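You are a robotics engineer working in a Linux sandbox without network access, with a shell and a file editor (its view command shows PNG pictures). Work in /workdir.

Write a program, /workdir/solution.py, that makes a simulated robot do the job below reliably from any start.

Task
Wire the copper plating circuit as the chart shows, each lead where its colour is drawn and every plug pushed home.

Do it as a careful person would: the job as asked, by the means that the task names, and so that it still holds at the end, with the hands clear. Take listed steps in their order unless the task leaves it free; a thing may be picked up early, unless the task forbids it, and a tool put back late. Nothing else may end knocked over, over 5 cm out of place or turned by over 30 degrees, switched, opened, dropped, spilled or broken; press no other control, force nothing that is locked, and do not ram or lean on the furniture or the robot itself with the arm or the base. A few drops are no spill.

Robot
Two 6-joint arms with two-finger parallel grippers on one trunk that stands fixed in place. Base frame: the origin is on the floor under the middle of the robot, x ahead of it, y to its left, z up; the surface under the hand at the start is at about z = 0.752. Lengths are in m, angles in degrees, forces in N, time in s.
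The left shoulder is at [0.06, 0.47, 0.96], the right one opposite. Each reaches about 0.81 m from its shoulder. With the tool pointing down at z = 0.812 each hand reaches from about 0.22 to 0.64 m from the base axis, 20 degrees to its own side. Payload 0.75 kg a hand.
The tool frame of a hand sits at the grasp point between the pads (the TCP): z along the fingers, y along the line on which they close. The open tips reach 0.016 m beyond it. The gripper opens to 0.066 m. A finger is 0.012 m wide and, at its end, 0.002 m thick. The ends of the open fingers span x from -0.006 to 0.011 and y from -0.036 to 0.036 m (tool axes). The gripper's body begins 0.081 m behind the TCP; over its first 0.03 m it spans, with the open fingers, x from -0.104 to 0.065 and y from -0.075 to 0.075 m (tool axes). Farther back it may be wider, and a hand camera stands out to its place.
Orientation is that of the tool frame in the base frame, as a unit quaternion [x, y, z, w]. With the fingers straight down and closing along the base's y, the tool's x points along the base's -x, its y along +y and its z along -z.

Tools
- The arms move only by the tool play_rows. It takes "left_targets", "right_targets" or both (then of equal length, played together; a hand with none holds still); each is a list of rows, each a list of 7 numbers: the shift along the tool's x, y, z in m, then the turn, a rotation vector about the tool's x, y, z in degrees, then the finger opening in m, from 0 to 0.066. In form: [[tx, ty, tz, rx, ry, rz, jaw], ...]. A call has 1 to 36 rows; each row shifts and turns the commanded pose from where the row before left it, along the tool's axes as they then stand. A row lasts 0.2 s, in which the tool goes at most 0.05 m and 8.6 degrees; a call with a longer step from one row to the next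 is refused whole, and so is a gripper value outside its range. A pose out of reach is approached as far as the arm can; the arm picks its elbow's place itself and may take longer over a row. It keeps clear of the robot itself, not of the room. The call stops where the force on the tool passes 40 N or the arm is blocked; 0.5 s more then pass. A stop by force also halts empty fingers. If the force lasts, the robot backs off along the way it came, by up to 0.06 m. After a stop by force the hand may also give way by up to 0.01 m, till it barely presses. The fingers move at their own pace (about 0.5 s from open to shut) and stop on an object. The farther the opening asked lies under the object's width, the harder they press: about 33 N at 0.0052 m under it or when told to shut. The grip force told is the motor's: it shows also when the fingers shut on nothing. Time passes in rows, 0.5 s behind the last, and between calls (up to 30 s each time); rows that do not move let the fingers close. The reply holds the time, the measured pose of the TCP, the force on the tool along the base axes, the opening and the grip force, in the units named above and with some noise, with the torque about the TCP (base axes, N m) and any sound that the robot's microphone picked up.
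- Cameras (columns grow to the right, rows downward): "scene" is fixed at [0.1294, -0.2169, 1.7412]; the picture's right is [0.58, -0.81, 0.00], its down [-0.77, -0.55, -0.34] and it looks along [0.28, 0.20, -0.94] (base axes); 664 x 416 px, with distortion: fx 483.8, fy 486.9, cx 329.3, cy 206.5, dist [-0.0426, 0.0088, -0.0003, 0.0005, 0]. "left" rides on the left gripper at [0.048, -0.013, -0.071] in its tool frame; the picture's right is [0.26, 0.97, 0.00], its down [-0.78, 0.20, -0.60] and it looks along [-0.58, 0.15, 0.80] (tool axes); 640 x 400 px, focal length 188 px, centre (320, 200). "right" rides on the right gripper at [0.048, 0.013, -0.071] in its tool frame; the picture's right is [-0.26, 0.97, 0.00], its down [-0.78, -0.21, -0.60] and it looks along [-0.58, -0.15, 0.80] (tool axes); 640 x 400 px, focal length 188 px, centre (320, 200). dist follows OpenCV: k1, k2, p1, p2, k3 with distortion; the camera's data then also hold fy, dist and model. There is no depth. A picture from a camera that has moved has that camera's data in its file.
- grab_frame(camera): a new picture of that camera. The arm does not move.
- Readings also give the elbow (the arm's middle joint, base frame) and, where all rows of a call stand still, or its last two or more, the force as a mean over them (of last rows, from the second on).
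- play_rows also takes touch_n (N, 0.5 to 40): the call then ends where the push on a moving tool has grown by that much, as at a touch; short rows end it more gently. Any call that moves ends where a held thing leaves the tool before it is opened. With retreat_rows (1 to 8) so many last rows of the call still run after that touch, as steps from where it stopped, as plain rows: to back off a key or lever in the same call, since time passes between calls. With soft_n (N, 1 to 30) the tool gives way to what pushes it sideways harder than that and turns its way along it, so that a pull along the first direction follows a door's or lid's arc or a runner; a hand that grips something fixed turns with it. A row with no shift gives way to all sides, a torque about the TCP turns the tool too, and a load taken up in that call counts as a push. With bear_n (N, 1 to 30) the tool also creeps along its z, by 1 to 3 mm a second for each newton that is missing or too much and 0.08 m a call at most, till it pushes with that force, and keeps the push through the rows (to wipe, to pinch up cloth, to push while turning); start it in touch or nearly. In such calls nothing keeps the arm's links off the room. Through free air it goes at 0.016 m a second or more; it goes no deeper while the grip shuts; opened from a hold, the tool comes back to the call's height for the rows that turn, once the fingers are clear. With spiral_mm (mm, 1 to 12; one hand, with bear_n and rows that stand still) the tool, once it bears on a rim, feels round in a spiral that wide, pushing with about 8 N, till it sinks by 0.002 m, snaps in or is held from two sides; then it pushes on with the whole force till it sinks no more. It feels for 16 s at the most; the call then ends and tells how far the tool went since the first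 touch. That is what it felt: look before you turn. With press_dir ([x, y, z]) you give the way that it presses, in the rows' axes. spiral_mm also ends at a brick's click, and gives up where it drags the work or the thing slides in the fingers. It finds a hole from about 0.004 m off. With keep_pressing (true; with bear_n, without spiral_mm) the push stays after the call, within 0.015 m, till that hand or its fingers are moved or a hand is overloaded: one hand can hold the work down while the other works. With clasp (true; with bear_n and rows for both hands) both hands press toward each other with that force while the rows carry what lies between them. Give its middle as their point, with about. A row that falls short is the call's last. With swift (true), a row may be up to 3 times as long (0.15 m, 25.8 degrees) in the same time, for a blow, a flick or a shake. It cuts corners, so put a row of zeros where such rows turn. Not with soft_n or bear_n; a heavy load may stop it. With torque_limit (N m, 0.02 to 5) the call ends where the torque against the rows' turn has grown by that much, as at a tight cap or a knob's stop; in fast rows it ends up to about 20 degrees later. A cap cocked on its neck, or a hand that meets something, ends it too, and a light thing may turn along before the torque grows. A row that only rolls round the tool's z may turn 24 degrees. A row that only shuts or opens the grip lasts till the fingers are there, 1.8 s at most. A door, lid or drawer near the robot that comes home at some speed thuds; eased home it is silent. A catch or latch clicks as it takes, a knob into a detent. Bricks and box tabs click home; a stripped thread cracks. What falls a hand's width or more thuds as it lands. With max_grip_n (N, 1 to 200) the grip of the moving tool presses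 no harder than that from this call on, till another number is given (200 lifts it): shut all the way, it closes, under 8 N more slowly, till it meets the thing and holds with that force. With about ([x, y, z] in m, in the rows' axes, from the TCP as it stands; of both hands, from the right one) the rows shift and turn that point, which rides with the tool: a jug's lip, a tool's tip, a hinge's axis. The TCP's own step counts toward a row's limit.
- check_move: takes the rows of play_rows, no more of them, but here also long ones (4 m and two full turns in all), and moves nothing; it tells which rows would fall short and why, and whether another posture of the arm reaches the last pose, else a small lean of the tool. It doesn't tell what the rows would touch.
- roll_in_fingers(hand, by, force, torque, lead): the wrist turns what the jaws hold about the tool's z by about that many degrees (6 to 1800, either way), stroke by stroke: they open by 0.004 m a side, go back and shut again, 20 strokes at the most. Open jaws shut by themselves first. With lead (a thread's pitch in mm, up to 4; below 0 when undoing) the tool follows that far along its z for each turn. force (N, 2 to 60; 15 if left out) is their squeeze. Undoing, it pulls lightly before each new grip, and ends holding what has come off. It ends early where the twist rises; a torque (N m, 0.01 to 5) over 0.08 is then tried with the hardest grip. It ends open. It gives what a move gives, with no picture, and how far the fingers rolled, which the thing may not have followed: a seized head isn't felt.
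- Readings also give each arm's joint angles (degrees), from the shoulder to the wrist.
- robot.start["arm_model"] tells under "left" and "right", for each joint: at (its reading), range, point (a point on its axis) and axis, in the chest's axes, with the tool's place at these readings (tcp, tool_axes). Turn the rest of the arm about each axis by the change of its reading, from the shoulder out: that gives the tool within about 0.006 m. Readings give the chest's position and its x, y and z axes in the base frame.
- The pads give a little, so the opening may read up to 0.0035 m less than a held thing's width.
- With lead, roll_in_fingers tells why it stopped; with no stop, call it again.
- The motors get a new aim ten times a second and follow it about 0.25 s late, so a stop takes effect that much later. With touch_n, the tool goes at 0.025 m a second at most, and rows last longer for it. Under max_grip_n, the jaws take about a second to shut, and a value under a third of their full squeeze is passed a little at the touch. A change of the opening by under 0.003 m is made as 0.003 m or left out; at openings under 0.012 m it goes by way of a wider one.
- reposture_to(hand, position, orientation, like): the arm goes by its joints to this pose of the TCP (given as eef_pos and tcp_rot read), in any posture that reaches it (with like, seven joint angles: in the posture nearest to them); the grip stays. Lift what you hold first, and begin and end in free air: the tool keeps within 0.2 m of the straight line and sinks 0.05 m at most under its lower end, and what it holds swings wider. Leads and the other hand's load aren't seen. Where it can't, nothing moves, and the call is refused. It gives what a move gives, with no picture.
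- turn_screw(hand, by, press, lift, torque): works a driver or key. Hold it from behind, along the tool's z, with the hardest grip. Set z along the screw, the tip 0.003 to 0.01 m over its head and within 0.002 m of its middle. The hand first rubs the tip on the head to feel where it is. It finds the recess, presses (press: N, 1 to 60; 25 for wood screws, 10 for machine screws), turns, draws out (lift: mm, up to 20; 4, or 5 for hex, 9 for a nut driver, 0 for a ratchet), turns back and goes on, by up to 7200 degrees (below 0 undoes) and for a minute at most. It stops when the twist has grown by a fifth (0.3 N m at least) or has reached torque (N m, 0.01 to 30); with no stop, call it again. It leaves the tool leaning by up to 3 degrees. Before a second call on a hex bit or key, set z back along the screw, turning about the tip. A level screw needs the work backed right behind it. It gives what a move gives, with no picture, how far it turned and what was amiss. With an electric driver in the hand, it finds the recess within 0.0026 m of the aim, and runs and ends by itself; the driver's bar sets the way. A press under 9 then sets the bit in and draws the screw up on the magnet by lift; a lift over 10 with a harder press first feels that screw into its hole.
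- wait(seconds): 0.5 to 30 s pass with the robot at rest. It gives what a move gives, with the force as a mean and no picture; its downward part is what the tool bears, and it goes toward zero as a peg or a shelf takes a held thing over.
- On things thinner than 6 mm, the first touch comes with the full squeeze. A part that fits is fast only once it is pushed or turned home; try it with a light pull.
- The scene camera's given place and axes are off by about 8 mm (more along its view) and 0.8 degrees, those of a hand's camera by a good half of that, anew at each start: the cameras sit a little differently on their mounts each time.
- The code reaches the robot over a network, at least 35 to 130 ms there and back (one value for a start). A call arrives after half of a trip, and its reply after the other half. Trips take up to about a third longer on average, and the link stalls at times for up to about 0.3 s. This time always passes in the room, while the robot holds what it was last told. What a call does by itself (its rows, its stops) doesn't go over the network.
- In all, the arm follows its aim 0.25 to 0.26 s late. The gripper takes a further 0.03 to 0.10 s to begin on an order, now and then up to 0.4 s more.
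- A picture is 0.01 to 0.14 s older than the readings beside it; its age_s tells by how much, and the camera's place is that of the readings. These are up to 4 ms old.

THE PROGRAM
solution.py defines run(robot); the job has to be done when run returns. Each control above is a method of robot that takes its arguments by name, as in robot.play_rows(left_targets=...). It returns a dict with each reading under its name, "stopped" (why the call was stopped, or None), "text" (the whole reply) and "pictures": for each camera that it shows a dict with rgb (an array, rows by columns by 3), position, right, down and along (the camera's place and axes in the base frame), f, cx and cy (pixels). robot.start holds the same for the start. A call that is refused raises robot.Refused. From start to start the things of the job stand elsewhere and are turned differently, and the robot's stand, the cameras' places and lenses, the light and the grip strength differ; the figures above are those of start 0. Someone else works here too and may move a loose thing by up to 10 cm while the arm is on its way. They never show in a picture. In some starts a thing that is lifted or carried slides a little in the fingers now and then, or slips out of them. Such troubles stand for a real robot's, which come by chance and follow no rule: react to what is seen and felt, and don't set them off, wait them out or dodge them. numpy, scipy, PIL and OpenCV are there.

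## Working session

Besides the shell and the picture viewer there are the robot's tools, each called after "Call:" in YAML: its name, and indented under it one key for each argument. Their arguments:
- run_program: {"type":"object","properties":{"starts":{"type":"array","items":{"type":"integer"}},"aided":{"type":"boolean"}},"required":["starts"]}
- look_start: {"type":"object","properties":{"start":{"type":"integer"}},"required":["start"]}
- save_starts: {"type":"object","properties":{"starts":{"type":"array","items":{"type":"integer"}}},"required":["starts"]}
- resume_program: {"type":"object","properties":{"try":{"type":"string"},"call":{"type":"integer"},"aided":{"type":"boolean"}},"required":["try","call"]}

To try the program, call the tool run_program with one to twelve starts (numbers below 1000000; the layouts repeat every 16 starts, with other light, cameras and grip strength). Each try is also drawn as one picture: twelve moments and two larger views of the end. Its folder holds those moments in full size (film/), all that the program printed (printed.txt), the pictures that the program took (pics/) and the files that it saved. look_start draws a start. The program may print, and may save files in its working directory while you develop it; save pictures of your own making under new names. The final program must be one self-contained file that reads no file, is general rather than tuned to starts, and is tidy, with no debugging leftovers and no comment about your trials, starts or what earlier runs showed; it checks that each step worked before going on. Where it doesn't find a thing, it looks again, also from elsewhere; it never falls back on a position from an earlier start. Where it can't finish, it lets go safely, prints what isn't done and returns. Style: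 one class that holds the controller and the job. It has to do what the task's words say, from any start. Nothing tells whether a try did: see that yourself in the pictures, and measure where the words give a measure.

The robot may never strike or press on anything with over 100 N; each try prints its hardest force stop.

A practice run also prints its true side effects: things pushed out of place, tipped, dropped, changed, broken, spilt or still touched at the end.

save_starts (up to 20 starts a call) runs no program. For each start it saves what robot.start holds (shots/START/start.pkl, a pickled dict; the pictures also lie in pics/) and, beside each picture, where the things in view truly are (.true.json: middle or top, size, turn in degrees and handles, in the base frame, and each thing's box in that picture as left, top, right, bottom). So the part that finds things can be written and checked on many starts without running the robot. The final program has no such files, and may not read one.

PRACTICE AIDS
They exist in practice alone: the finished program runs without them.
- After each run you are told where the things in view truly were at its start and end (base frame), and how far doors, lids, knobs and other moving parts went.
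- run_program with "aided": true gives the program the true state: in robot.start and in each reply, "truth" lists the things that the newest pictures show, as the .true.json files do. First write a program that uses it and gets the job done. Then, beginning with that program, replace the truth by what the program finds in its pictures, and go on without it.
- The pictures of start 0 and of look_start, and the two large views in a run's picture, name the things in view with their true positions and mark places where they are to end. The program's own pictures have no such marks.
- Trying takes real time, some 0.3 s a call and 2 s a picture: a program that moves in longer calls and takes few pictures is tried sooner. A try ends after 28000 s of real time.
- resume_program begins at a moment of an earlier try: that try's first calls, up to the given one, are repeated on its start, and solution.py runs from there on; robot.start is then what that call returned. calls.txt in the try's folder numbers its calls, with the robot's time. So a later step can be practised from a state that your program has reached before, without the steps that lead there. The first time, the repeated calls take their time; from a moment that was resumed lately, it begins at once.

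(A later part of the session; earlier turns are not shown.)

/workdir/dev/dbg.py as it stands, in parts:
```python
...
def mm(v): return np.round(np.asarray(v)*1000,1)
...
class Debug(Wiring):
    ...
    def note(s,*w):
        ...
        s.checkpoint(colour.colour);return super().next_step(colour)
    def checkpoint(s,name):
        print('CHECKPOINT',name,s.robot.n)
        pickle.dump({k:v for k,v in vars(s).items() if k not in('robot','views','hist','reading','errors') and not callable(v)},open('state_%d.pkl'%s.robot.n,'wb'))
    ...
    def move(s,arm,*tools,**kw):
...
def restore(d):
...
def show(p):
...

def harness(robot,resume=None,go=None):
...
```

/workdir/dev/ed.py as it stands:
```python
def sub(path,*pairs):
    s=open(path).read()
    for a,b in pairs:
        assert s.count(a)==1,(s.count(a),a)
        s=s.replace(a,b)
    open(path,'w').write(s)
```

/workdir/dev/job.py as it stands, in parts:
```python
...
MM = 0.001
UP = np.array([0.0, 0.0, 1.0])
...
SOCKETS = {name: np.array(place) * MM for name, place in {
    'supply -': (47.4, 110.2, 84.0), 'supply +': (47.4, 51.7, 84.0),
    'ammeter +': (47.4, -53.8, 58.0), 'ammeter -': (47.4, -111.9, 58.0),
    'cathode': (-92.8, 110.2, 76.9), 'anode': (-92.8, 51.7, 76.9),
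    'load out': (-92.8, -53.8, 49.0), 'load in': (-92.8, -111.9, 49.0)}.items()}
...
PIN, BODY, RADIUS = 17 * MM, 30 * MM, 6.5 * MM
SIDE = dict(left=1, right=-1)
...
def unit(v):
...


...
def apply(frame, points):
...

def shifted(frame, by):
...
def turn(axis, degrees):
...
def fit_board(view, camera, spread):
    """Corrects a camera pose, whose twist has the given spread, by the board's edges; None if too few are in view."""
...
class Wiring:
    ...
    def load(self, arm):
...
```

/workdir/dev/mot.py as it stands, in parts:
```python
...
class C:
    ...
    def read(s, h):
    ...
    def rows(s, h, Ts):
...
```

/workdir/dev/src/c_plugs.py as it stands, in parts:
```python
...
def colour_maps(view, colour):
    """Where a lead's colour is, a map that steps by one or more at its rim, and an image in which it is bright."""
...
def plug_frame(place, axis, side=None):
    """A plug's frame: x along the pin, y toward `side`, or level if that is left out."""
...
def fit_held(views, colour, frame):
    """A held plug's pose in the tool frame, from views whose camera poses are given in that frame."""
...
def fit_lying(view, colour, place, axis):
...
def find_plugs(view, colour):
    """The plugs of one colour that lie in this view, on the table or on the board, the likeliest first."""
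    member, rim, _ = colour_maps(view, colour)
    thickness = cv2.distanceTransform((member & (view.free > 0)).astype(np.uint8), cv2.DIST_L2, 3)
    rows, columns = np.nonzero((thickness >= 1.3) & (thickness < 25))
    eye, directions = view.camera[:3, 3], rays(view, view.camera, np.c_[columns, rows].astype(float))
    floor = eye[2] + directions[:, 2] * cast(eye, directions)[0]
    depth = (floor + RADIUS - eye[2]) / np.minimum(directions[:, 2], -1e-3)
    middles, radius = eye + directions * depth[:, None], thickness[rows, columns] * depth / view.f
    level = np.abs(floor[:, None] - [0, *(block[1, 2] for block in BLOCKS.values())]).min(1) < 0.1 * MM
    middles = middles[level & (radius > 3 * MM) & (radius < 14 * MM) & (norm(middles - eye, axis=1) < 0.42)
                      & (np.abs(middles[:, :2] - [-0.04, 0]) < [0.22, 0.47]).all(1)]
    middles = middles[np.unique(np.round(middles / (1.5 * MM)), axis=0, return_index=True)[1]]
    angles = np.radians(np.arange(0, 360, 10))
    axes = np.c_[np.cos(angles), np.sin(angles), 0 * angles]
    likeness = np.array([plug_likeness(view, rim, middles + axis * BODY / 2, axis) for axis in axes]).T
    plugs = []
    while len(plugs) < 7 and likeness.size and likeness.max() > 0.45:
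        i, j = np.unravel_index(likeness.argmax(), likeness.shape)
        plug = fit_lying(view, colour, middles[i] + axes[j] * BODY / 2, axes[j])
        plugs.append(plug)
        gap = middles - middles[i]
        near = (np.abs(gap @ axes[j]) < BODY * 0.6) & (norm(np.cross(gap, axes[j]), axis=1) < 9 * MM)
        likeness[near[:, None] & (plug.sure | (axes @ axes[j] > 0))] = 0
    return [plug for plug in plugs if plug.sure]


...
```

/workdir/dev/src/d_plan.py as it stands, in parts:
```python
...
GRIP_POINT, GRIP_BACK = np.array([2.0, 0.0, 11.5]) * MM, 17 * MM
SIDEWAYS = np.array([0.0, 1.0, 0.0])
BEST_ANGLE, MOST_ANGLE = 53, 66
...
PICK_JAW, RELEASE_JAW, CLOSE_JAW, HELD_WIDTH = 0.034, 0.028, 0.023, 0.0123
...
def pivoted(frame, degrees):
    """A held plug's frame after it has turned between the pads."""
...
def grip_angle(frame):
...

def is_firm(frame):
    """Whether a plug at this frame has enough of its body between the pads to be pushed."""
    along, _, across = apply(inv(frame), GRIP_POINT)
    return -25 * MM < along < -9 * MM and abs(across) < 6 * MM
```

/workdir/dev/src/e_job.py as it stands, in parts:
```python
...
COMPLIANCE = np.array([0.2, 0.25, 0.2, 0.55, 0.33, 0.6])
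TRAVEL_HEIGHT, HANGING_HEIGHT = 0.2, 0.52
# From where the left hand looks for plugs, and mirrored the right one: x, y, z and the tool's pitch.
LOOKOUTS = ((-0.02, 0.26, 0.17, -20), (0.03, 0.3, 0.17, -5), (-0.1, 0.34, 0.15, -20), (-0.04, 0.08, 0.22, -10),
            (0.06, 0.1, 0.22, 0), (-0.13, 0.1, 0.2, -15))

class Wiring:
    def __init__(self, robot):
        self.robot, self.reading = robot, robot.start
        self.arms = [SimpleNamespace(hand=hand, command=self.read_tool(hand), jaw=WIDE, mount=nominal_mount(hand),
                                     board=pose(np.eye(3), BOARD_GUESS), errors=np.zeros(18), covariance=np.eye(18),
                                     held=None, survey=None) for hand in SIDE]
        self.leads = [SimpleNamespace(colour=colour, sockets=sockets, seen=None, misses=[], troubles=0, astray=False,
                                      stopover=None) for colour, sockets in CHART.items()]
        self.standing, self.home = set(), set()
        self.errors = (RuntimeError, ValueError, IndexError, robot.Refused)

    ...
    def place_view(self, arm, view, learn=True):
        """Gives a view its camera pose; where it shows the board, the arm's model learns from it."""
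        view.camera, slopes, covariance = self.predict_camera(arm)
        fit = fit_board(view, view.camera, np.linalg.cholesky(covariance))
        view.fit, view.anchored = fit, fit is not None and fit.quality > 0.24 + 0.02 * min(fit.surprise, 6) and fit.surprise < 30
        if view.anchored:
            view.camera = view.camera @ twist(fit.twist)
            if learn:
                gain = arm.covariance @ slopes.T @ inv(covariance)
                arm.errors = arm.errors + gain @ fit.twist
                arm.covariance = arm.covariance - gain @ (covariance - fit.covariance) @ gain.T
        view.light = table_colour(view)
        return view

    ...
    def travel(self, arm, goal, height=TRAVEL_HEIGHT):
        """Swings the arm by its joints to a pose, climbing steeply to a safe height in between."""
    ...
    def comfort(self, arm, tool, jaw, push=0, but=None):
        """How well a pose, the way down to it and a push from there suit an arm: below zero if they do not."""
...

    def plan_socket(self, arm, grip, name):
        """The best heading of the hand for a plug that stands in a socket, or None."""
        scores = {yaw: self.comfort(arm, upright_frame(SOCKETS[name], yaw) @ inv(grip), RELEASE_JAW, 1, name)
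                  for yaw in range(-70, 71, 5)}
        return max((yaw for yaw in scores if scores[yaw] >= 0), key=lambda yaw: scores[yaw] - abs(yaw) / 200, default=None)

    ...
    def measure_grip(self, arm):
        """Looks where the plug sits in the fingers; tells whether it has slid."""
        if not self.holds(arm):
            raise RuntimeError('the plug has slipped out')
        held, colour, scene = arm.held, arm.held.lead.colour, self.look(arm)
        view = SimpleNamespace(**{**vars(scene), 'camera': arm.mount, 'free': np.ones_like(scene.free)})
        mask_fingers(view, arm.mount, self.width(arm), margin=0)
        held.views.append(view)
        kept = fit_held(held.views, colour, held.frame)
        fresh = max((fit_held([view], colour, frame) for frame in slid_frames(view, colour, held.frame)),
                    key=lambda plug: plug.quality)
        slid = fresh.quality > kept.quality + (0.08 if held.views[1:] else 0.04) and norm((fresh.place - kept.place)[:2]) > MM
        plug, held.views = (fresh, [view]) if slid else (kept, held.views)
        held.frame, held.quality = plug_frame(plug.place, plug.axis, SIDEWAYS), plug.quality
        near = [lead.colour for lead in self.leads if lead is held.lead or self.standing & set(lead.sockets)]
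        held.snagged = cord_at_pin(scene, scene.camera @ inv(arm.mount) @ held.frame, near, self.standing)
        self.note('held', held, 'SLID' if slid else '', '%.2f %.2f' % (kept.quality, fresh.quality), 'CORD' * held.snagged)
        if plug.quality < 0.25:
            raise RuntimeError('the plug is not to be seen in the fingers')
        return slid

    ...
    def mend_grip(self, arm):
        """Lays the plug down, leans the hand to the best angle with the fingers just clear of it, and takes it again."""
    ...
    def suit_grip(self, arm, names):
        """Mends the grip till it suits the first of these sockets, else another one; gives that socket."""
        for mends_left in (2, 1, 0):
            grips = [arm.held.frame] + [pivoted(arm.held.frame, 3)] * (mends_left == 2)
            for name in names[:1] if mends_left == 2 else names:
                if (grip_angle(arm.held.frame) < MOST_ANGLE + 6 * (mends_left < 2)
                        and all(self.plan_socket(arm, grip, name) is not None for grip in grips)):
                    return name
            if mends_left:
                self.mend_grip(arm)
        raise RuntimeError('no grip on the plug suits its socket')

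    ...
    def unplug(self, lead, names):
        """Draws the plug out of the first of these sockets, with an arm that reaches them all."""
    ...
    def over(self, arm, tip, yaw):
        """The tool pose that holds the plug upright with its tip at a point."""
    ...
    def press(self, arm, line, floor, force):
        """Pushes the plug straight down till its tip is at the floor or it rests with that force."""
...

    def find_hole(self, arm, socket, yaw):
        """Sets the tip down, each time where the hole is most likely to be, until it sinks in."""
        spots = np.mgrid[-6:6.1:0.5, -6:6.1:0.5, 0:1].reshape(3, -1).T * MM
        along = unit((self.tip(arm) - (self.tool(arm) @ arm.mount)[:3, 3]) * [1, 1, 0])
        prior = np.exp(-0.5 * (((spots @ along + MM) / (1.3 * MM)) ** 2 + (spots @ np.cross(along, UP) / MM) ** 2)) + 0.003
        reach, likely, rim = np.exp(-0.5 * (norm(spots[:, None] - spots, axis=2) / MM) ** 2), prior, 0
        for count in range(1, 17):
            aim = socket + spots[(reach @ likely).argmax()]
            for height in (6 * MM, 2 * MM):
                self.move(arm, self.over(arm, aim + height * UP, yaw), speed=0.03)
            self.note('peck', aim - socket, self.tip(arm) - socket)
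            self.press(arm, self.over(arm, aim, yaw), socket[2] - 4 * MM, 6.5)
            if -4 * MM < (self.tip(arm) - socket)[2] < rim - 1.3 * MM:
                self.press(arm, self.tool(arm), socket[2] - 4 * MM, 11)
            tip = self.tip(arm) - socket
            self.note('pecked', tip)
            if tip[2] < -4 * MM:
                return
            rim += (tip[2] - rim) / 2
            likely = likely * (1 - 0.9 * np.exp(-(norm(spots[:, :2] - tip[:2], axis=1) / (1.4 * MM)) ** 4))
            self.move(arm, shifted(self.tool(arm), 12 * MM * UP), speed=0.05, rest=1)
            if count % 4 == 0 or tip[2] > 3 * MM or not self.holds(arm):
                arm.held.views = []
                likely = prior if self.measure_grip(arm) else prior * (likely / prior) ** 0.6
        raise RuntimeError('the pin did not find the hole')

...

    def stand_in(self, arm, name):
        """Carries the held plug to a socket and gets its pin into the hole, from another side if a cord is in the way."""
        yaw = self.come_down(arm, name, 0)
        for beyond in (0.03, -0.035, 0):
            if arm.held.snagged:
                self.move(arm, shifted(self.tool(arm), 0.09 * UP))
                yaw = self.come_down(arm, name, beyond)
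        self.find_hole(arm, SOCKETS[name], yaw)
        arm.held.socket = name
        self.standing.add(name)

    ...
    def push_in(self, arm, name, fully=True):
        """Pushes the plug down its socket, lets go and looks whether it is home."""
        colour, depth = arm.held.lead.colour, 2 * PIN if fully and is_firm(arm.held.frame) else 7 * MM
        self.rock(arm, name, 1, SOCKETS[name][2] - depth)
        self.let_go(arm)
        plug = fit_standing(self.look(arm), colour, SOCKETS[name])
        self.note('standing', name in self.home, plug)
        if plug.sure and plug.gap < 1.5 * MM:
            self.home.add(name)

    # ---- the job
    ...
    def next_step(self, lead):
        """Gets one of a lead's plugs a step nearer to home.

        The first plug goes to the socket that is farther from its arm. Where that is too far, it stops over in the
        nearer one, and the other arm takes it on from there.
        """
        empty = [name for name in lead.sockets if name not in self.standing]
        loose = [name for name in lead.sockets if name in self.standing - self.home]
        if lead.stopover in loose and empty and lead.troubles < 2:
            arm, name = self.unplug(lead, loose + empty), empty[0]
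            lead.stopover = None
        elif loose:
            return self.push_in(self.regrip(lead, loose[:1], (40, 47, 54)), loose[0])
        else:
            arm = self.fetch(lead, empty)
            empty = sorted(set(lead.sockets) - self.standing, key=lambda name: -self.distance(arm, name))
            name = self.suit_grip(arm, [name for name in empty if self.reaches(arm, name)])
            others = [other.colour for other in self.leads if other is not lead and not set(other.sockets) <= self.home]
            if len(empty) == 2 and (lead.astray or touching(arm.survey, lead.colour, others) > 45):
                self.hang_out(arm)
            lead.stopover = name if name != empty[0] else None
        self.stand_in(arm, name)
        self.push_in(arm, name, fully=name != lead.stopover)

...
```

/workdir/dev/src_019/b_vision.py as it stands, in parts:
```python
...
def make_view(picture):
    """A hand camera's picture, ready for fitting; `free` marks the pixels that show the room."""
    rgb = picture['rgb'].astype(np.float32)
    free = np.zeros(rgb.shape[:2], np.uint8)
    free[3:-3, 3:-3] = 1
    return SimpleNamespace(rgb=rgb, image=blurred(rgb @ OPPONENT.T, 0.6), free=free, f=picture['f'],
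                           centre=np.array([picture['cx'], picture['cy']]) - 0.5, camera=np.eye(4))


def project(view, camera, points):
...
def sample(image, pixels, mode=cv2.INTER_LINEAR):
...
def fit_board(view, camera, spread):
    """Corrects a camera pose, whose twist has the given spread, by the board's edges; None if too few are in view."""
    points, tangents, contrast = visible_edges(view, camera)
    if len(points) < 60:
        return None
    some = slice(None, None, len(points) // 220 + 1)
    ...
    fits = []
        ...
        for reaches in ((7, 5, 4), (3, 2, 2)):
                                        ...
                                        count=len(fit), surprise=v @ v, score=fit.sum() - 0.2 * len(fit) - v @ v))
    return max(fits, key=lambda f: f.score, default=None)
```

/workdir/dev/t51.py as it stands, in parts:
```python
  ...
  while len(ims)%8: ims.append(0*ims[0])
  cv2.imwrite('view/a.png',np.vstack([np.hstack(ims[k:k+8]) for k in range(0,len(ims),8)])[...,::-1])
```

```bash
cd /workdir; cat > dev/t53.py <<'E'
import sys,re; sys.path.insert(0,'/workdir/dev')
from dbg import *
def nums(s): return np.array([float(x) for x in re.findall(r'-?\d+\.\d*',s)])
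R=[]
for run in sorted(glob.glob(sys.argv[1])+glob.glob(sys.argv[2])):
    k=0
    for l in open(run+'/log.txt'):
        if '* peck ' in l: a=nums(l);pr=[]
        if '* press' in l and 'a' in dir(): pr.append(nums(l))
        if '* pecked' in l:
            p=nums(l);R.append([k,p[2]<-4,*(a[3:5]-a[:2]),a[5],*(p[:2]-a[:2]),len(pr)]);k=0 if p[2]<-4 else k+1
R=np.array(R);np.set_printoptions(precision=2)
for name,m in(('first ok',(R[:,0]==0)&(R[:,1]==1)),('first miss',(R[:,0]==0)&(R[:,1]==0)),('later miss',(R[:,0]>0)&(R[:,1]==0))):
    print(name,m.sum(),R[m,2:].mean(0),R[m,2:].std(0))
E
python3 dev/t53.py 'runs/019_*' 'runs/028_*'; awk '/CHECKPOINT black 226/,/CHECKPOINT black 328/' runs/028_start168/log.txt | sed -n 48,75p | cut -c1-170
```

```text
first ok 88 [-0.11  0.05  0.9  -0.15 -0.11  4.14] [0.71 0.93 1.33 0.75 0.66 1.56]
first miss 46 [-0.06  0.02  1.26  0.07 -0.02  2.5 ] [0.68 1.12 1.15 0.82 1.08 1.06]
later miss 124 [0.23 0.11 1.61 0.34 0.15 2.91] [0.94 0.87 1.15 0.81 0.91 1.53]
  * press [0.  0.2 1.4] [ 0.1 -0.   0.1] lag [-0.1 -0.8 -0.5 -0.4  0.3 -0.1] F [-2.1, -2.5, 7.3] 0.0122
  * pecked [0.  0.2 1.4]
#252 right 3 t 352.8 at [-99.4 104.9 126.1] lag [-0.   2.4  0.2 -0.2  0.2  0. ] F [1.0, 4.8, -4.2] w 0.0122 33.5   
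#253 right 1 t 353.6 at [-99.1 105.3 127.9] lag [-0.2  2.  -0.6  0.6  0.6 -0.6] F [2.7, 8.0, -1.9] w 0.0122 32.9   
#254 right 2 t 354.7 at [-99.8 106.1 120.9] lag [-0.2 -0.6 -0.5 -0.5  0.5  0.3] F [0.6, 0.3, 3.0] w 0.0122 32.8   
  * peck [-1.5 -0.5  0. ] [-0.6 -0.3  1.3] lag [-0.2 -0.6 -0.5 -0.5  0.5  0.3] F [0.6, 0.3, 3.0] 0.0122
  * press [-0.5 -0.4  1.2] [-0.3 -0.7  0.4] lag [-0.2 -0.7 -0.5 -1.1  0.5  0.2] F [0.0, -1.0, 9.3] 0.0122
  * pecked [-0.5 -0.4  1.2]
#256 right 3 t 357.0 at [-101.   104.2  124.4] lag [-0.2  2.4  0.2  0.2 -0.1 -0.4] F [0.2, -0.6, -4.8] w 0.0122 32.8   
#257 right 1 t 357.9 at [-100.   105.7  126.8] lag [-0.2  2.3 -0.5 -0.   0.6 -0.2] F [2.6, 3.9, -3.5] w 0.0122 32.8   
#258 right 1 t 358.8 at [-100.8  106.5  121.1] lag [-0.1 -0.5 -0.6 -0.4  0.5  0.1] F [-0.3, -3.0, 6.3] w 0.0122 32.8   
  * peck [-2. -1.  0.] [-1.6  0.   1.5] lag [-0.1 -0.5 -0.6 -0.4  0.5  0.1] F [-0.3, -3.0, 6.3] 0.0122
  * press [-1.5 -0.1  1.5] [-0.3 -0.4  0.3] lag [-0.1 -0.6 -1.  -0.4  0.7 -0.4] F [0.6, -0.8, 7.6] 0.0122
  * pecked [-1.5 -0.1  1.5]
#260 right 3 t 360.9 at [-101.   104.4  124.6] lag [-0.   2.5  0.1 -0.3  0.2  0. ] F [-1.3, 0.8, -4.2] w 0.0122 32.7   
#261 right 1 t 361.9 at [-100.3  105.2  126. ] lag [ 0.1  2.5 -1.   0.7  0.9 -0.9] F [1.8, 8.5, -2.9] w 0.0122 32.8   
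#262 right 1 t 362.9 at [-100.5  105.1  123.1] lag [ 0.1  0.4 -0.5 -0.5  0.4  0.4] F [0.9, 1.1, 0.1] w 0.0122 32.6   
  * peck [-2.  -1.5  0. ] [-1.2 -1.2  3.5] lag [ 0.1  0.4 -0.5 -0.5  0.4  0.4] F [0.9, 1.1, 0.1] 0.0122
  * press [-1.7 -1.3  2.8] [ 0.3 -0.2  0.2] lag [ 0.1  0.1 -0.3 -1.   0.1  0.7] F [-0.1, 0.9, 0.7] 0.0122
  * press [-2.6 -2.2  1.2] [0.  0.1 0.1] lag [ 0.  -0.2 -0.2 -0.7 -0.   0.6] F [0.0, 3.8, 3.0] 0.0122
  * press [-2.6 -2.2  1.2] [-0.3 -0.   0.5] lag [-0.  -0.6 -0.1 -0.5 -0.2 -0.2] F [0.1, -2.7, 4.8] 0.0122
  * press [-2.6 -2.1  1.2] [-0.2  0.2 -0.2] lag [ 0.1 -0.7 -0.6  0.1  0.4 -0.5] F [-1.8, -7.0, 5.2] 0.0122
  * press [-2.2 -2.1  1.2] [-0.2  0.1 -0.5] lag [ 0.2 -0.8 -0.9  0.2  0.8 -0.5] F [-2.5, -0.7, 7.3] 0.0122
  * pecked [-2.2 -2.1  1.2]
#268 right 3 t 368.4 at [-100.7  102.2  124.5] lag [ 0.1  2.5  0.3 -0.7  0.   0.7] F [-0.4, 0.2, -3.6] w 0.0122 32.6   
#269 look 64 right True q 0.38 n 373 s 1.2 [ 1.3 -0.   0. ] [0.1 0.1 0.2]
       truth blu [-92.5  52.   88. ] yaw 45 tilt 0 | bla [-93.5 109.  108. ] yaw 29 tilt 2 ; tool pitch 52.4 held centre [-95.  107.  110.3]
  * held black [16.3  0.  21.3] ang 54.3 lean 0.3 q 0.61  0.61 0.62 
```

```bash
cd /workdir; cat > dev/t54.py <<'E'
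import sys,re; sys.path.insert(0,'/workdir/dev')
from dbg import *
out=[]
for run in sorted(glob.glob('runs/01[0-9]_*/views.pkl')+glob.glob('runs/028_*/views.pkl')):
    V=pickle.load(open(run,'rb'))
    for h in SIDE:
        w=[(d['pic']['rgb'].min(2)>250).mean() for d in V if d['hand']==h]
        if w: out.append((round(max(w),2),round(min(w),2),run[5:17],h))
print(*sorted(out)[-6:],sep='\n')
V=pickle.load(open('runs/028_start169/views.pkl','rb'))
for g in (1,1.6,2.2,3):
    print('gamma',g)
    for i in (0,26,27,30,32,37,38,53,71,72):
        d=dict(V[i]);d['pic']=dict(d['pic'],rgb=255*(d['pic']['rgb']/255.)**g);v=restore(d)
        f=fit_board(v,v.camera,np.diag([.003]*3+[.01]*3))
        print(i,'%.2f'%f.quality,end=' ')
        if not d['held']: print([(c[:3],'%.2f+%.2f'%(p.quality,p.likeness)) for c in('black','yellow') for p in find_plugs(v,c)],end='')
        else: print('held %.2f'%fit_held([SimpleNamespace(**{**vars(v),'camera':d['mount'],'free':np.ones_like(v.free)})],'yellow',d['held']['frame']).quality,end='')
        print()
E
python3 dev/t54.py | sed 's/np.float64//g'
```

```text
((0.09), (0.0), '019_start148', 'right')
((0.11), (0.0), '011_start108', 'right')
((0.11), (0.0), '019_start156', 'left')
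((0.13), (0.0), '019_start165', 'right')
((0.14), (0.0), '019_start147', 'left')
((0.61), (0.41), '028_start169', 'right')
gamma 1
0 0.32 []
26 0.24 [('yel', '0.71+0.99')]
27 0.16 [('yel', '0.72+0.97')]
30 0.20 held 0.50
32 0.20 held 0.45
37 0.32 []
38 0.36 []
53 0.22 held 0.41
71 0.30 []
72 0.35 []
gamma 1.6
0 0.36 []
26 0.28 [('yel', '0.76+1.00')]
27 0.19 [('yel', '0.77+0.99')]
30 0.24 held 0.49
32 0.23 held 0.42
37 0.36 []
38 0.39 []
53 0.26 held 0.42
71 0.34 []
72 0.39 []
gamma 2.2
0 0.39 [('yel', '0.58+0.72')]
26 0.31 [('yel', '0.79+1.00')]
27 0.21 [('yel', '0.79+1.00')]
30 0.26 held 0.46
32 0.25 held 0.40
37 0.39 []
38 0.41 []
53 0.28 held 0.41
71 0.36 []
72 0.42 []
gamma 3
0 0.43 [('yel', '0.80+0.89')]
26 0.34 [('yel', '0.79+0.99')]
27 0.22 [('yel', '0.80+1.00')]
30 0.28 held 0.45
32 0.26 held 0.39
37 0.41 []
38 0.43 []
53 0.29 held 0.42
71 0.38 []
72 0.44 []
```

```bash
cd /workdir; cat > dev/t55.py <<'E'
import sys,re; sys.path.insert(0,'/workdir/dev')
from dbg import *
V=pickle.load(open('runs/028_start169/views.pkl','rb'));rows=[]
for i,(x,y) in((0,(260,60)),(26,(185,45))):
    d=dict(V[i]);raw=d['pic']['rgb'];d['pic']=dict(d['pic'],rgb=255*(d['pic']['rgb']/255.)**3);v=restore(d);m=colour_maps(v,'black')
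    crop=lambda im: cv2.resize(np.ascontiguousarray(im[y:y+100,x:x+100]),None,fx=3,fy=3,interpolation=cv2.INTER_NEAREST)
    g3=lambda a: np.repeat(np.uint8(np.clip(a,0,1)*255)[...,None],3,2)
    rows.append(np.hstack([crop(raw),crop(np.uint8(v.rgb)),crop(g3(m[0]*1.)),crop(g3(m[1]/6))]));print(v.light)
    for c,yaw in(((-105,-271),24),((-87,-311),24)):
        a=-turn('z',yaw)[:,0];p=fit_lying(v,'black',np.array([*c,6.5])*MM+a*.0115-[0,.004,0],a);print(show(p),p.pin,p.sure)
cv2.imwrite('view/a.png',np.vstack(rows)[...,::-1])
E
python3 dev/t55.py
```

```text
[255. 255. 255.]
black [-116.4 -278.6    6.2] yaw 25.1 pitch 0.0 q 0.66 sh 1.00 like 0.95 0.008725643 True
black [ -97.9 -318.7    6.3] yaw 25.0 pitch -0.1 q 0.85 sh 1.00 like 1.00 0.00022363663 True
[255. 255. 255.]
black [-116.1 -279.1    6.9] yaw 25.1 pitch 0.2 q 0.80 sh 1.00 like 0.90 0.017522335 True
black [ -97.5 -319.     7.2] yaw 25.1 pitch 0.3 q 0.72 sh 1.00 like 0.66 0.0011925697 False
```

View /workdir/view/a.png

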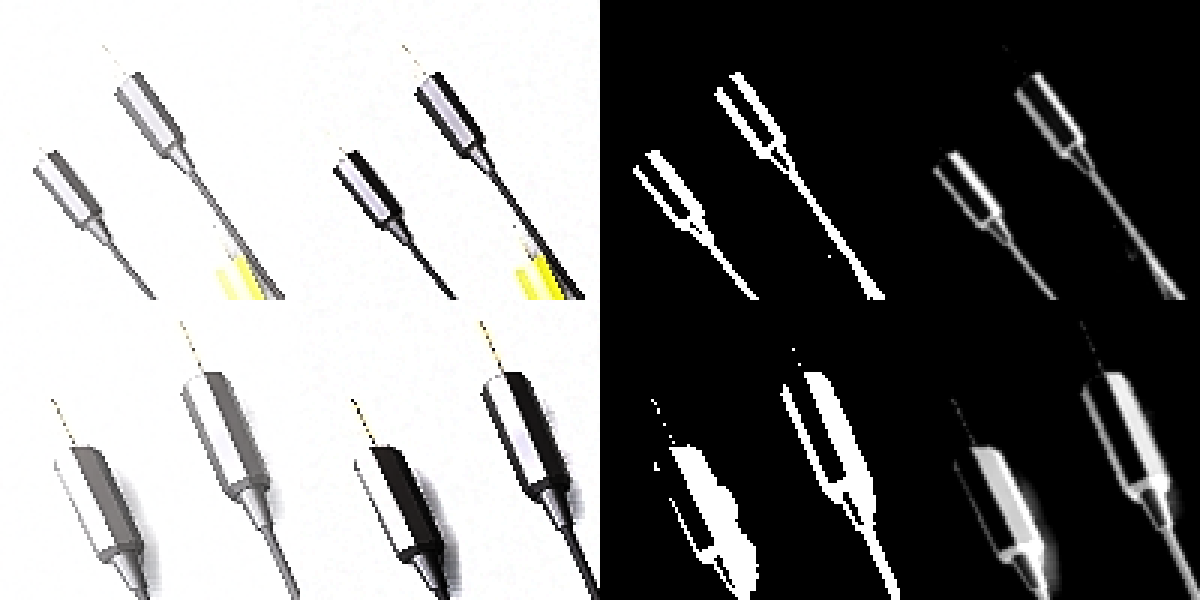

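```bash
cd /workdir; cp -r dev/src dev/src_028; python3 - <<'E'
import sys; sys.path.insert(0,'dev')
from ed import sub
sub('dev/src/b_vision.py',
('''    """A hand camera's picture, ready for fitting; `free` marks the pixels that show the room."""
    rgb = picture['rgb'].astype(np.float32)
''','''    """A hand camera's picture, ready for fitting and darkened if it glares; `free` marks what shows the room."""
    rgb = picture['rgb'].astype(np.float32)
    glare = int((rgb.min(2) > 250).mean() > 0.25)
    rgb = 255 * (rgb / 255) ** (1 + 1.7 * glare)
'''),
("free=free, f=picture['f'],","free=free, glare=glare, f=picture['f'],"),
('''    return max(fits, key=lambda f: f.score, default=None)
''','''    return max(fits, key=lambda f: f.score, default=None)


def find_rings(view, socket):
    """The middle, in a socket's plane, of the rings that are seen round its hole; the socket's place if none are."""
    angles, radii = np.arange(32) * np.pi / 16, np.r_[1.2:4.3:0.4, 8.2:11.1:0.4] * MM
    rings, middle = radii[:, None, None] * np.c_[np.cos(angles), np.sin(angles), 0 * angles], socket
    for reach, step in ((7, 0.5), (0.6, 0.1)):
        middles = middle + np.mgrid[-reach:reach + 0.01:step, -reach:reach + 0.01:step, :1].reshape(3, -1).T * MM
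        profiles = sample(view.image, project(view, view.camera, middles[:, None, None] + rings))
        steps = np.delete(profiles[:, 2:] - profiles[:, :-2], [6, 7], 1)
        scores = ((steps / (norm(steps, axis=3, keepdims=True) + 15)).mean(2) ** 2).sum(2).mean(1)
        middle = middles[scores.argmax()]
    return middle if scores.max() > 0.05 else socket
'''))
sub('dev/src/c_plugs.py',
('''    thickness = cv2.distanceTransform((member & (view.free > 0)).astype(np.uint8), cv2.DIST_L2, 3)
''','''    member = cv2.morphologyEx(np.uint8(member), cv2.MORPH_CLOSE, np.ones((1 + 6 * view.glare,) * 2))
    thickness = cv2.distanceTransform(member * view.free, cv2.DIST_L2, 3)
'''))
sub('dev/src/d_plan.py',
('''def is_firm(frame):
    """Whether a plug at this frame has enough of its body between the pads to be pushed."""
    along, _, across = apply(inv(frame), GRIP_POINT)
    return -25 * MM < along < -9 * MM and abs(across) < 6 * MM''','''def is_firm(frame, leeway=0):
    """Whether a plug at this frame has enough of its body between the pads to be pushed."""
    along, _, across = apply(inv(frame), GRIP_POINT)
    return abs(along + GRIP_BACK) < 8 * MM + leeway and abs(across) < 6 * MM + leeway'''))
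s=open('dev/src/e_job.py').read()
a=s.index('    def find_hole');b=s.index('    def stand_in')
s=s[:a]+'''    def sight_hole(self, arm, socket, touching):
        """The place for the tip at which the last look at the held plug puts the hole.

        A picture tells distances badly, but a tip that touches is known to be in the plane of the socket.
        """
        view = arm.held.scene
        eye, hole = view.camera[:3, 3], find_rings(view, socket)
        tip = apply(view.camera @ inv(arm.mount) @ arm.held.frame, [PIN, 0, 0])
        if touching:
            tip = eye + (tip - eye) * (hole - eye)[2] / (tip - eye)[2]
        else:
            hole = eye + unit(hole - eye) * (norm(socket - eye) - FAR_SIGHT[arm.held.lead.colour])
        self.note('sighted', touching, self.tip(arm) + hole - tip - socket)
        return np.r_[(self.tip(arm) + hole - tip)[:2], socket[2]]

    def find_hole(self, arm, socket, yaw):
        """Sets the tip down, each time where the hole is most likely to be, until it sinks in."""
        grid = np.mgrid[-5:5.1:0.5, -5:5.1:0.5, :1].reshape(3, -1).T * MM
        along = unit((self.tip(arm) - (self.tool(arm) @ arm.mount)[:3, 3]) * [1, 1, 0])
        prior = (1 + ((grid @ along / 1.6) ** 2 + (grid @ np.cross(along, UP)) ** 2) / MM ** 2) ** -2.5
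        reach = np.exp(-0.5 * (norm(grid[:, None] - grid, axis=2) / (1.2 * MM)) ** 2)
        sightings, misses, rim = [self.sight_hole(arm, socket, False)], [], 0
        for _ in range(12):
            spots, likely = np.median(sightings[-3:], 0) + grid, prior
            for miss in misses[-8:]:
                likely = likely * (1 - 0.8 * np.exp(-(norm((spots - miss)[:, :2], axis=1) / (1.5 * MM)) ** 4))
            aim = spots[(reach @ likely).argmax()]
            aim = aim + self.probe(misses)
            for heights in ((9, 6), (2,)):
                self.move(arm, *(self.over(arm, aim + height * MM * UP, yaw) for height in heights), speed=0.03)
            self.note('peck', aim - socket, self.tip(arm) - socket)
            self.press(arm, self.over(arm, aim, yaw), socket[2] - 4 * MM, 6.5)
            if -4 * MM < (self.tip(arm) - socket)[2] < rim - 1.3 * MM:
                self.press(arm, self.tool(arm), socket[2] - 4 * MM, 11)
            height = (self.tip(arm) - socket)[2]
            self.note('pecked', self.tip(arm) - socket)
            if height < -4 * MM:
                return
            rim += (height - rim) / 2
            arm.held.views = []
            try:
                slid = self.measure_grip(arm)
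                sightings, misses = ([], []) if slid else (sightings[len(misses) == 0:], misses)
                sightings.append(self.sight_hole(arm, socket, abs((self.tip(arm) - socket)[2]) < 3.5 * MM))
                misses.append(self.tip(arm))
            finally:
                self.move(arm, shifted(self.tool(arm), 14 * MM * UP), speed=0.05, rest=1)
        raise RuntimeError('the pin did not find the hole')

    def probe(self, misses):
        return 0

    def come_down(self, arm, name, beyond):
        """Brings the held plug close over a socket, coming down that far beyond it; gives the hand's heading."""
        arm.held.views, yaw = [], None
        for ahead, height in ((beyond, 45 * MM), (beyond, 24 * MM), (0, 12 * MM)):
            before, yaw = yaw, self.plan_socket(arm, arm.held.frame, name, yaw)
            if yaw is None:
                raise RuntimeError(f'the grip on the plug does not suit {name}')
            above = self.over(arm, SOCKETS[name] + height * UP, yaw)
            tool = shifted(above, turn('z', yaw) @ [ahead, 0, 0])
            tool = tool if self.comfort(arm, tool, HELD_WIDTH) >= 0 else above
            self.travel(arm, tool, TRAVEL_HEIGHT if before is None else 0)
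            self.measure_grip(arm)
        return yaw

'''+s[b:]
open('dev/src/e_job.py','w').write(s)
sub('dev/src/e_job.py',
('''    def plan_socket(self, arm, grip, name):
        """The best heading of the hand for a plug that stands in a socket, or None."""
''','''    def plan_socket(self, arm, grip, name, near=None):
        """The best heading of the hand for a plug in a socket, within 15 degrees of `near` if given; or None."""
'''),
("for yaw in range(-70, 71, 5)}","for yaw in range(-70, 71, 5) if near is None or abs(yaw - near) <= 15}"),
("fit.quality > 0.24 + 0.02 * min(fit.surprise, 6) and fit.surprise < 30","fit.quality > 0.24 + 0.02 * min(fit.surprise, 6) - 0.05 * view.glare and fit.surprise < 30"),
("held.frame, held.quality = plug_frame(plug.place, plug.axis, SIDEWAYS), plug.quality","held.frame, held.quality, held.scene = plug_frame(plug.place, plug.axis, SIDEWAYS), plug.quality, scene"),
('''        for mends_left in (2, 1, 0):
            grips = [arm.held.frame] + [pivoted(arm.held.frame, 3)] * (mends_left == 2)
            for name in names[:1] if mends_left == 2 else names:
                if (grip_angle(arm.held.frame) < MOST_ANGLE + 6 * (mends_left < 2)
                        and all(self.plan_socket(arm, grip, name) is not None for grip in grips)):
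                    return name
            if mends_left:
                self.mend_grip(arm)
''','''        for mends in range(4):
            if mends:
                self.mend_grip(arm)
            frame = arm.held.frame
            grips = [frame] if mends else [frame, pivoted(frame, 3)]
            for name in names if mends else names[:1]:
                if (grip_angle(frame) < MOST_ANGLE + 2 * mends and is_firm(frame, (1 + mends) * MM)
                        and all(self.plan_socket(arm, grip, name) is not None for grip in grips)):
                    return name
'''),
("TRAVEL_HEIGHT, HANGING_HEIGHT = 0.2, 0.52\n","""TRAVEL_HEIGHT, HANGING_HEIGHT = 0.2, 0.52
# By how much a socket seems farther from the camera than it is, beside a held plug of each colour.
FAR_SIGHT = dict(red=1.9 * MM, yellow=1.3 * MM, blue=1.9 * MM, black=0.7 * MM)
"""),
("        self.standing, self.home = set(), set()\n","        self.standing, self.home, self.stuck = set(), set(), set()\n        self.pushes = dict.fromkeys(SOCKETS, 0)\n"),
('''        """Pushes the plug down its socket, lets go and looks whether it is home."""
''','''        """Pushes the plug down its socket, lets go and looks whether it is home.

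        A plug that stays proud after it has snapped in, or after several pushes, is stuck on something such as a cord.
        """
'''),
('''        if plug.sure and plug.gap < 1.5 * MM:
            self.home.add(name)
''','''        self.pushes[name] += depth > PIN
        if plug.sure and plug.gap < 1.5 * MM:
            self.home.add(name)
        elif plug.sure and plug.gap > 2.7 * MM and self.pushes[name] < 4 and (name in self.home or self.pushes[name] > 1):
            self.home.discard(name)
            self.stuck.add(name)
'''),
('''        elif loose:
            return self.push_in(''','''        elif loose and loose[0] in self.stuck:
            self.stuck.remove(loose[0])
            arm, name = self.unplug(lead, loose[:1]), loose[0]
            self.move(arm, shifted(self.tool(arm), 0.07 * UP))
        elif loose:
            return self.push_in('''),
("        yaw = self.come_down(arm, name, 0)\n","        yaw = self.come_down(arm, name, (0, 0.03, -0.035, 0.03)[self.pushes[name] % 4])\n"))
sub('dev/dbg.py',("    def checkpoint(s,name):","""    probing=0
    def probe(s,misses):
        a=np.random.rand()*6.283;return (len(misses)==0)*s.probing*np.array([np.cos(a),np.sin(a),0])
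    def checkpoint(s,name):"""))
E
sh dev/build.sh; cd dev; python3 - <<'E'
from dbg import *
V=pickle.load(open('../runs/028_start169/views.pkl','rb'))
for i in (0,26,27,37,38,39,71,72,108,109):
    v=restore(V[i]);print(i,[(c[:3],'%.2f+%.2f'%(p.quality,p.likeness),mm(p.place[:2])) for c in('black','yellow') for p in find_plugs(v,c)])
for i in (30,31,32,33): print(mm(find_rings(restore(V[i]),SOCKETS['ammeter -'])-SOCKETS['ammeter -']))
E
cd ..; python3 dev/mont.py runs/028_start169 "[37,52,53,55,57,71]" "(120,0,520,300,1.05,3)"
```

```text
0 [('bla', '0.85+1.00', array([ -97.9, -318.7])), ('bla', '0.67+0.97', array([-116.6, -278.8])), ('yel', '0.79+0.91', array([ -40.3, -253.8])), ('yel', '0.77+0.94', array([ -52.1, -210.5]))]
26 [('bla', '0.80+0.90', array([-116.1, -279.1])), ('yel', '0.79+0.99', array([ -51.5, -211.3]))]
27 [('yel', '0.80+1.00', array([ -51.9, -211.8]))]
37 [('bla', '0.82+1.00', array([ -98.1, -318. ])), ('bla', '0.64+0.93', array([-117.2, -276.8])), ('yel', '0.74+0.92', array([-101.3, -205.3])), ('yel', '0.60+0.75', array([ -50. , -284.5]))]
38 [('yel', '0.66+0.92', array([ -50.2, -284.3]))]
39 [('bla', '0.65+1.00', array([ -99.5, -318.5])), ('yel', '0.60+0.77', array([ -50.2, -285.1]))]
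71 [('bla', '0.82+0.97', array([ -99.3, -318.4])), ('bla', '0.67+0.92', array([-118.1, -277.7])), ('yel', '0.63+0.77', array([-146.4, -214.5]))]
72 [('yel', '0.70+0.95', array([ -65.5, -277.3]))]
108 [('bla', '0.84+0.99', array([ -98.3, -318.1])), ('bla', '0.62+0.94', array([-117. , -278.5])), ('yel', '0.61+0.78', array([-145.7, -214.7]))]
109 [('yel', '0.72+0.96', array([ -64.1, -277. ]))]
[-2.8 -3.2  0. ]
[-3.6 -3.9  0. ]
[-3.8 -4.5  0. ]
[-3.7 -4.4  0. ]
```

View /workdir/view/a.png

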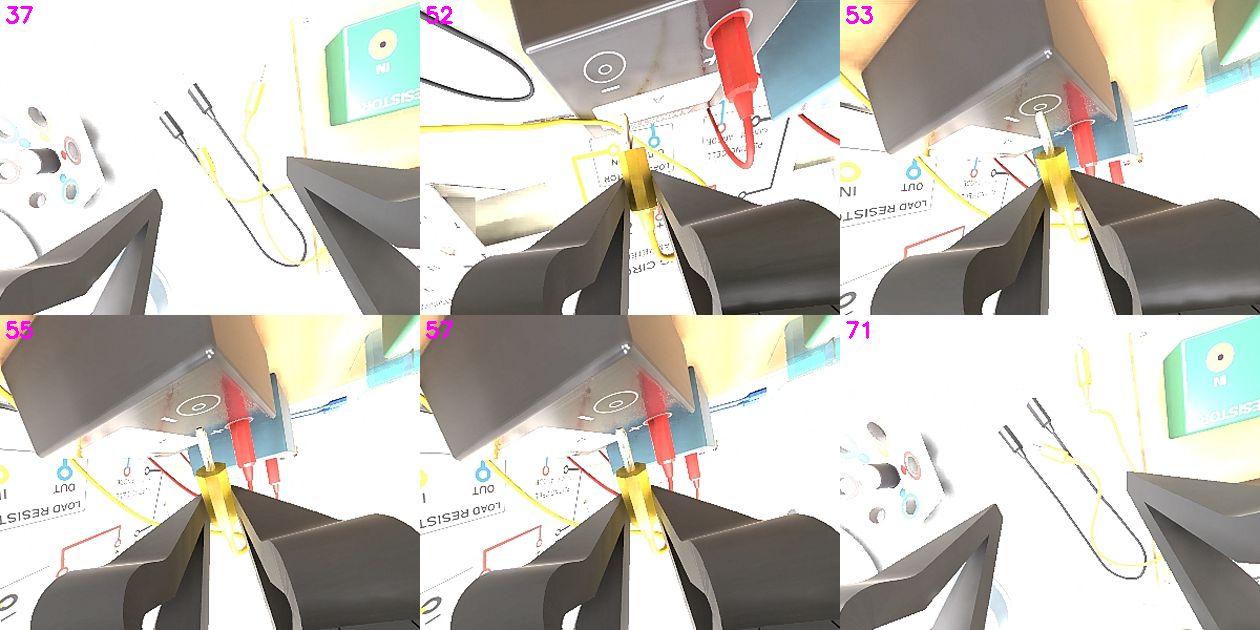

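```bash
cd /workdir; cat > solution.py <<'E'
import sys
sys.path.insert(0, '/workdir/dev')
from dbg import *
def run(robot):
    Debug.limit=680;Debug.probing=.0035
    harness(robot)
E
```

```text
(no output)
```

Call:
run_program:
  starts: [169,168,170,171]
  aided: true

```text
start 169: the program ran to its end; ended at 710 s after 581 calls; force stops 0; side effects: none; picture: runs/033_start169/film.png
truly, at the start (base frame, m): red test lead middle [0.536, 0.27, 0.743]; red banana plug middle [0.392, 0.294, 0.747], turned -91.0 degrees; red banana plug middle [0.392, 0.25, 0.747], turned -91.0 degrees; yellow test lead middle [0.566, -0.149, 0.748]; yellow banana plug middle [0.427, -0.156, 0.747], turned -75.0 degrees; yellow banana plug middle [0.438, -0.199, 0.747], turned -75.0 degrees; blue test lead middle [0.559, 0.355, 0.743]; blue banana plug middle [0.422, 0.402, 0.747], turned -100.0 degrees; blue banana plug middle [0.414, 0.359, 0.747], turned -100.0 degrees; black test lead middle [0.503, -0.182, 0.743]; black banana plug middle [0.363, -0.221, 0.747], turned -66.0 degrees; black banana plug middle [0.381, -0.261, 0.747], turned -66.0 degrees; centrifuge rotor middle [0.385, -0.425, 0.761], turned -90.0 degrees
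truly, at the end (base frame, m): red test lead middle [0.597, 0.057, 0.819]; red banana plug middle [0.515, 0.102, 0.836], turned -89.0 degrees; red banana plug middle [0.515, -0.002, 0.81], turned -110.0 degrees; yellow test lead middle [0.506, -0.101, 0.802]; yellow banana plug middle [0.515, -0.06, 0.81], turned -83.0 degrees; yellow banana plug middle [0.376, -0.06, 0.8], turned -90.0 degrees; blue test lead middle [0.442, 0.064, 0.822]; blue banana plug middle [0.376, 0.102, 0.828], turned -136.0 degrees; blue banana plug middle [0.376, -0.002, 0.8], turned -97.0 degrees; black test lead middle [0.485, 0.119, 0.839]; black banana plug middle [0.515, 0.16, 0.836], turned -56.0 degrees; black banana plug middle [0.376, 0.16, 0.828], turned 171.0 degrees; centrifuge rotor middle [0.385, -0.425, 0.761], turned -90.0 degrees; centrifuge lid middle [0.605, -0.425, 0.777], turned -90.0 degrees; red bottle cap middle [0.565, 0.638, 0.76], turned -90.0 degrees; bench centrifuge middle [0.495, -0.625, 0.796], turned -90.0 degrees
 home 8, calls 581, clock 710, real 1591 ['black lead: the pin did not find the hole', 'black lead: the grip on the plug does not suit cathode']

start 168: the program ran to its end; ended at 662 s after 488 calls; force stops 0; side effects: none; picture: runs/033_start168/film.png
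truly, at the start (base frame, m): red test lead middle [0.474, 0.199, 0.742]; red banana plug middle [0.341, 0.243, 0.747], turned -110.0 degrees; red banana plug middle [0.326, 0.202, 0.747], turned -110.0 degrees; yellow test lead middle [0.456, -0.26, 0.743]; yellow banana plug middle [0.326, -0.195, 0.747], turned -108.0 degrees; yellow banana plug middle [0.312, -0.237, 0.747], turned -108.0 degrees; blue test lead middle [0.583, 0.28, 0.743]; blue banana plug middle [0.447, 0.331, 0.747], turned -102.0 degrees; blue banana plug middle [0.438, 0.288, 0.747], turned -102.0 degrees; black test lead middle [0.585, -0.339, 0.742]; black banana plug middle [0.445, -0.329, 0.747], turned -96.0 degrees; black banana plug middle [0.44, -0.372, 0.747], turned -96.0 degrees; centrifuge rotor middle [0.385, -0.475, 0.761], turned -90.0 degrees
truly, at the end (base frame, m): red test lead middle [0.594, 0.006, 0.816]; red banana plug middle [0.515, -0.052, 0.81], turned -115.0 degrees; red banana plug middle [0.515, 0.052, 0.836], turned 138.0 degrees; yellow test lead middle [0.5, -0.156, 0.803]; yellow banana plug middle [0.515, -0.11, 0.81], turned -92.0 degrees; yellow banana plug middle [0.376, -0.11, 0.8], turned -44.0 degrees; blue test lead middle [0.453, 0.051, 0.847]; blue banana plug middle [0.376, 0.052, 0.828], turned -46.0 degrees; blue banana plug middle [0.376, -0.052, 0.8], turned -119.0 degrees; black test lead middle [0.502, 0.082, 0.854]; black banana plug middle [0.515, 0.11, 0.836], turned -64.0 degrees; black banana plug middle [0.376, 0.11, 0.828], turned 112.0 degrees; centrifuge rotor middle [0.385, -0.475, 0.761], turned -90.0 degrees; centrifuge lid middle [0.605, -0.475, 0.777], turned -90.0 degrees; red bottle cap middle [0.565, 0.588, 0.76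], turned -90.0 degrees; bench centrifuge middle [0.495, -0.675, 0.796], turned -90.0 degrees
 home 8, calls 488, clock 662, real 1433 []

start 170: the program ran to its end; ended at 622 s after 494 calls; force stops 0; side effects: none; picture: runs/033_start170/film.png
truly, at the start (base frame, m): red test lead middle [0.552, 0.134, 0.742]; red banana plug middle [0.412, 0.154, 0.747], turned -80.0 degrees; red banana plug middle [0.42, 0.111, 0.747], turned -80.0 degrees; yellow test lead middle [0.54, -0.414, 0.742]; yellow banana plug middle [0.428, -0.321, 0.747], turned -121.0 degrees; yellow banana plug middle [0.405, -0.359, 0.747], turned -121.0 degrees; blue test lead middle [0.456, 0.215, 0.743]; blue banana plug middle [0.31, 0.211, 0.747], turned -80.0 degrees; blue banana plug middle [0.318, 0.168, 0.747], turned -80.0 degrees; black test lead middle [0.419, -0.365, 0.747]; black banana plug middle [0.276, -0.384, 0.747], turned -73.0 degrees; black banana plug middle [0.289, -0.426, 0.747], turned -73.0 degrees; centrifuge rotor middle [0.335, -0.575, 0.761], turned -90.0 degrees; wiring chart middle [0.726, 0.007, 0.873], turned -97.0 degrees
truly, at the end (base frame, m): red test lead middle [0.544, -0.09, 0.821]; red banana plug middle [0.465, -0.152, 0.81], turned -107.0 degrees; red banana plug middle [0.465, -0.048, 0.836], turned 70.0 degrees; yellow test lead middle [0.416, -0.272, 0.797]; yellow banana plug middle [0.326, -0.21, 0.8], turned -9.0 degrees; yellow banana plug middle [0.465, -0.21, 0.81], turned -89.0 degrees; blue test lead middle [0.41, -0.112, 0.833]; blue banana plug middle [0.326, -0.048, 0.828], turned -137.0 degrees; blue banana plug middle [0.326, -0.152, 0.8], turned -128.0 degrees; black test lead middle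 [0.452, -0.049, 0.853]; black banana plug middle [0.465, 0.01, 0.836], turned -80.0 degrees; black banana plug middle [0.326, 0.01, 0.828], turned -91.0 degrees; centrifuge rotor middle [0.335, -0.575, 0.761], turned -90.0 degrees; centrifuge lid middle [0.555, -0.575, 0.777], turned -90.0 degrees; red bottle cap middle [0.515, 0.488, 0.76], turned -90.0 degrees; bench centrifuge middle [0.445, -0.775, 0.796], turned -90.0 degrees
 home 8, calls 494, clock 622, real 1362 ['blue lead: the fingers did not get the plug']

start 171: the program ran to its end; ended at 542 s after 415 calls; force stops 0; side effects: none; picture: runs/033_start171/film.png
truly, at the start (base frame, m): red test lead middle [0.446, 0.203, 0.744]; red banana plug middle [0.301, 0.195, 0.747], turned -78.0 degrees; red banana plug middle [0.309, 0.151, 0.747], turned -75.0 degrees; yellow test lead middle [0.562, -0.263, 0.743]; yellow banana plug middle [0.416, -0.26, 0.747], turned -83.0 degrees; yellow banana plug middle [0.423, -0.303, 0.747], turned -84.0 degrees; blue test lead middle [0.544, 0.276, 0.743]; blue banana plug middle [0.38, 0.295, 0.747], turned -90.0 degrees; blue banana plug middle [0.431, 0.249, 0.747], turned -108.0 degrees; black test lead middle [0.412, -0.296, 0.743]; black banana plug middle [0.269, -0.272, 0.747], turned -91.0 degrees; black banana plug middle [0.268, -0.316, 0.747], turned -91.0 degrees
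truly, at the end (base frame, m): red test lead middle [0.544, -0.052, 0.816]; red banana plug middle [0.465, -0.102, 0.81], turned -119.0 degrees; red banana plug middle [0.465, 0.002, 0.836], turned 85.0 degrees; yellow test lead middle [0.444, -0.17, 0.815]; yellow banana plug middle [0.326, -0.16, 0.8], turned 166.0 degrees; yellow banana plug middle [0.465, -0.16, 0.81], turned -90.0 degrees; blue test lead middle [0.397, -0.023, 0.824]; blue banana plug middle [0.326, 0.002, 0.828], turned -121.0 degrees; blue banana plug middle [0.326, -0.102, 0.8], turned -89.0 degrees; black test lead middle [0.444, -0.008, 0.857]; black banana plug middle [0.465, 0.06, 0.836], turned -66.0 degrees; black banana plug middle [0.326, 0.06, 0.827], turned -109.0 degrees; centrifuge rotor middle [0.335, -0.525, 0.761], turned -90.0 degrees; centrifuge lid middle [0.555, -0.525, 0.777], turned -90.0 degrees; red bottle cap middle [0.515, 0.538, 0.76], turned -90.0 degrees; bench centrifuge middle [0.445, -0.725, 0.796], turned -90.0 degrees
 home 8, calls 415, clock 542, real 1115 ['red lead: the fingers did not get the plug']
```

```bash
cd /workdir; for s in 169 168 170 171; do echo "== $s"; sh dev/sm.sh 029_start$s; done
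```

```text
== 169

== 168

== 170

== 171
grep: /workdir/runs/029_start169/log.txt: No such file or directory
grep: /workdir/runs/029_start168/log.txt: No such file or directory
grep: /workdir/runs/029_start170/log.txt: No such file or directory
grep: /workdir/runs/029_start171/log.txt: No such file or directory
```

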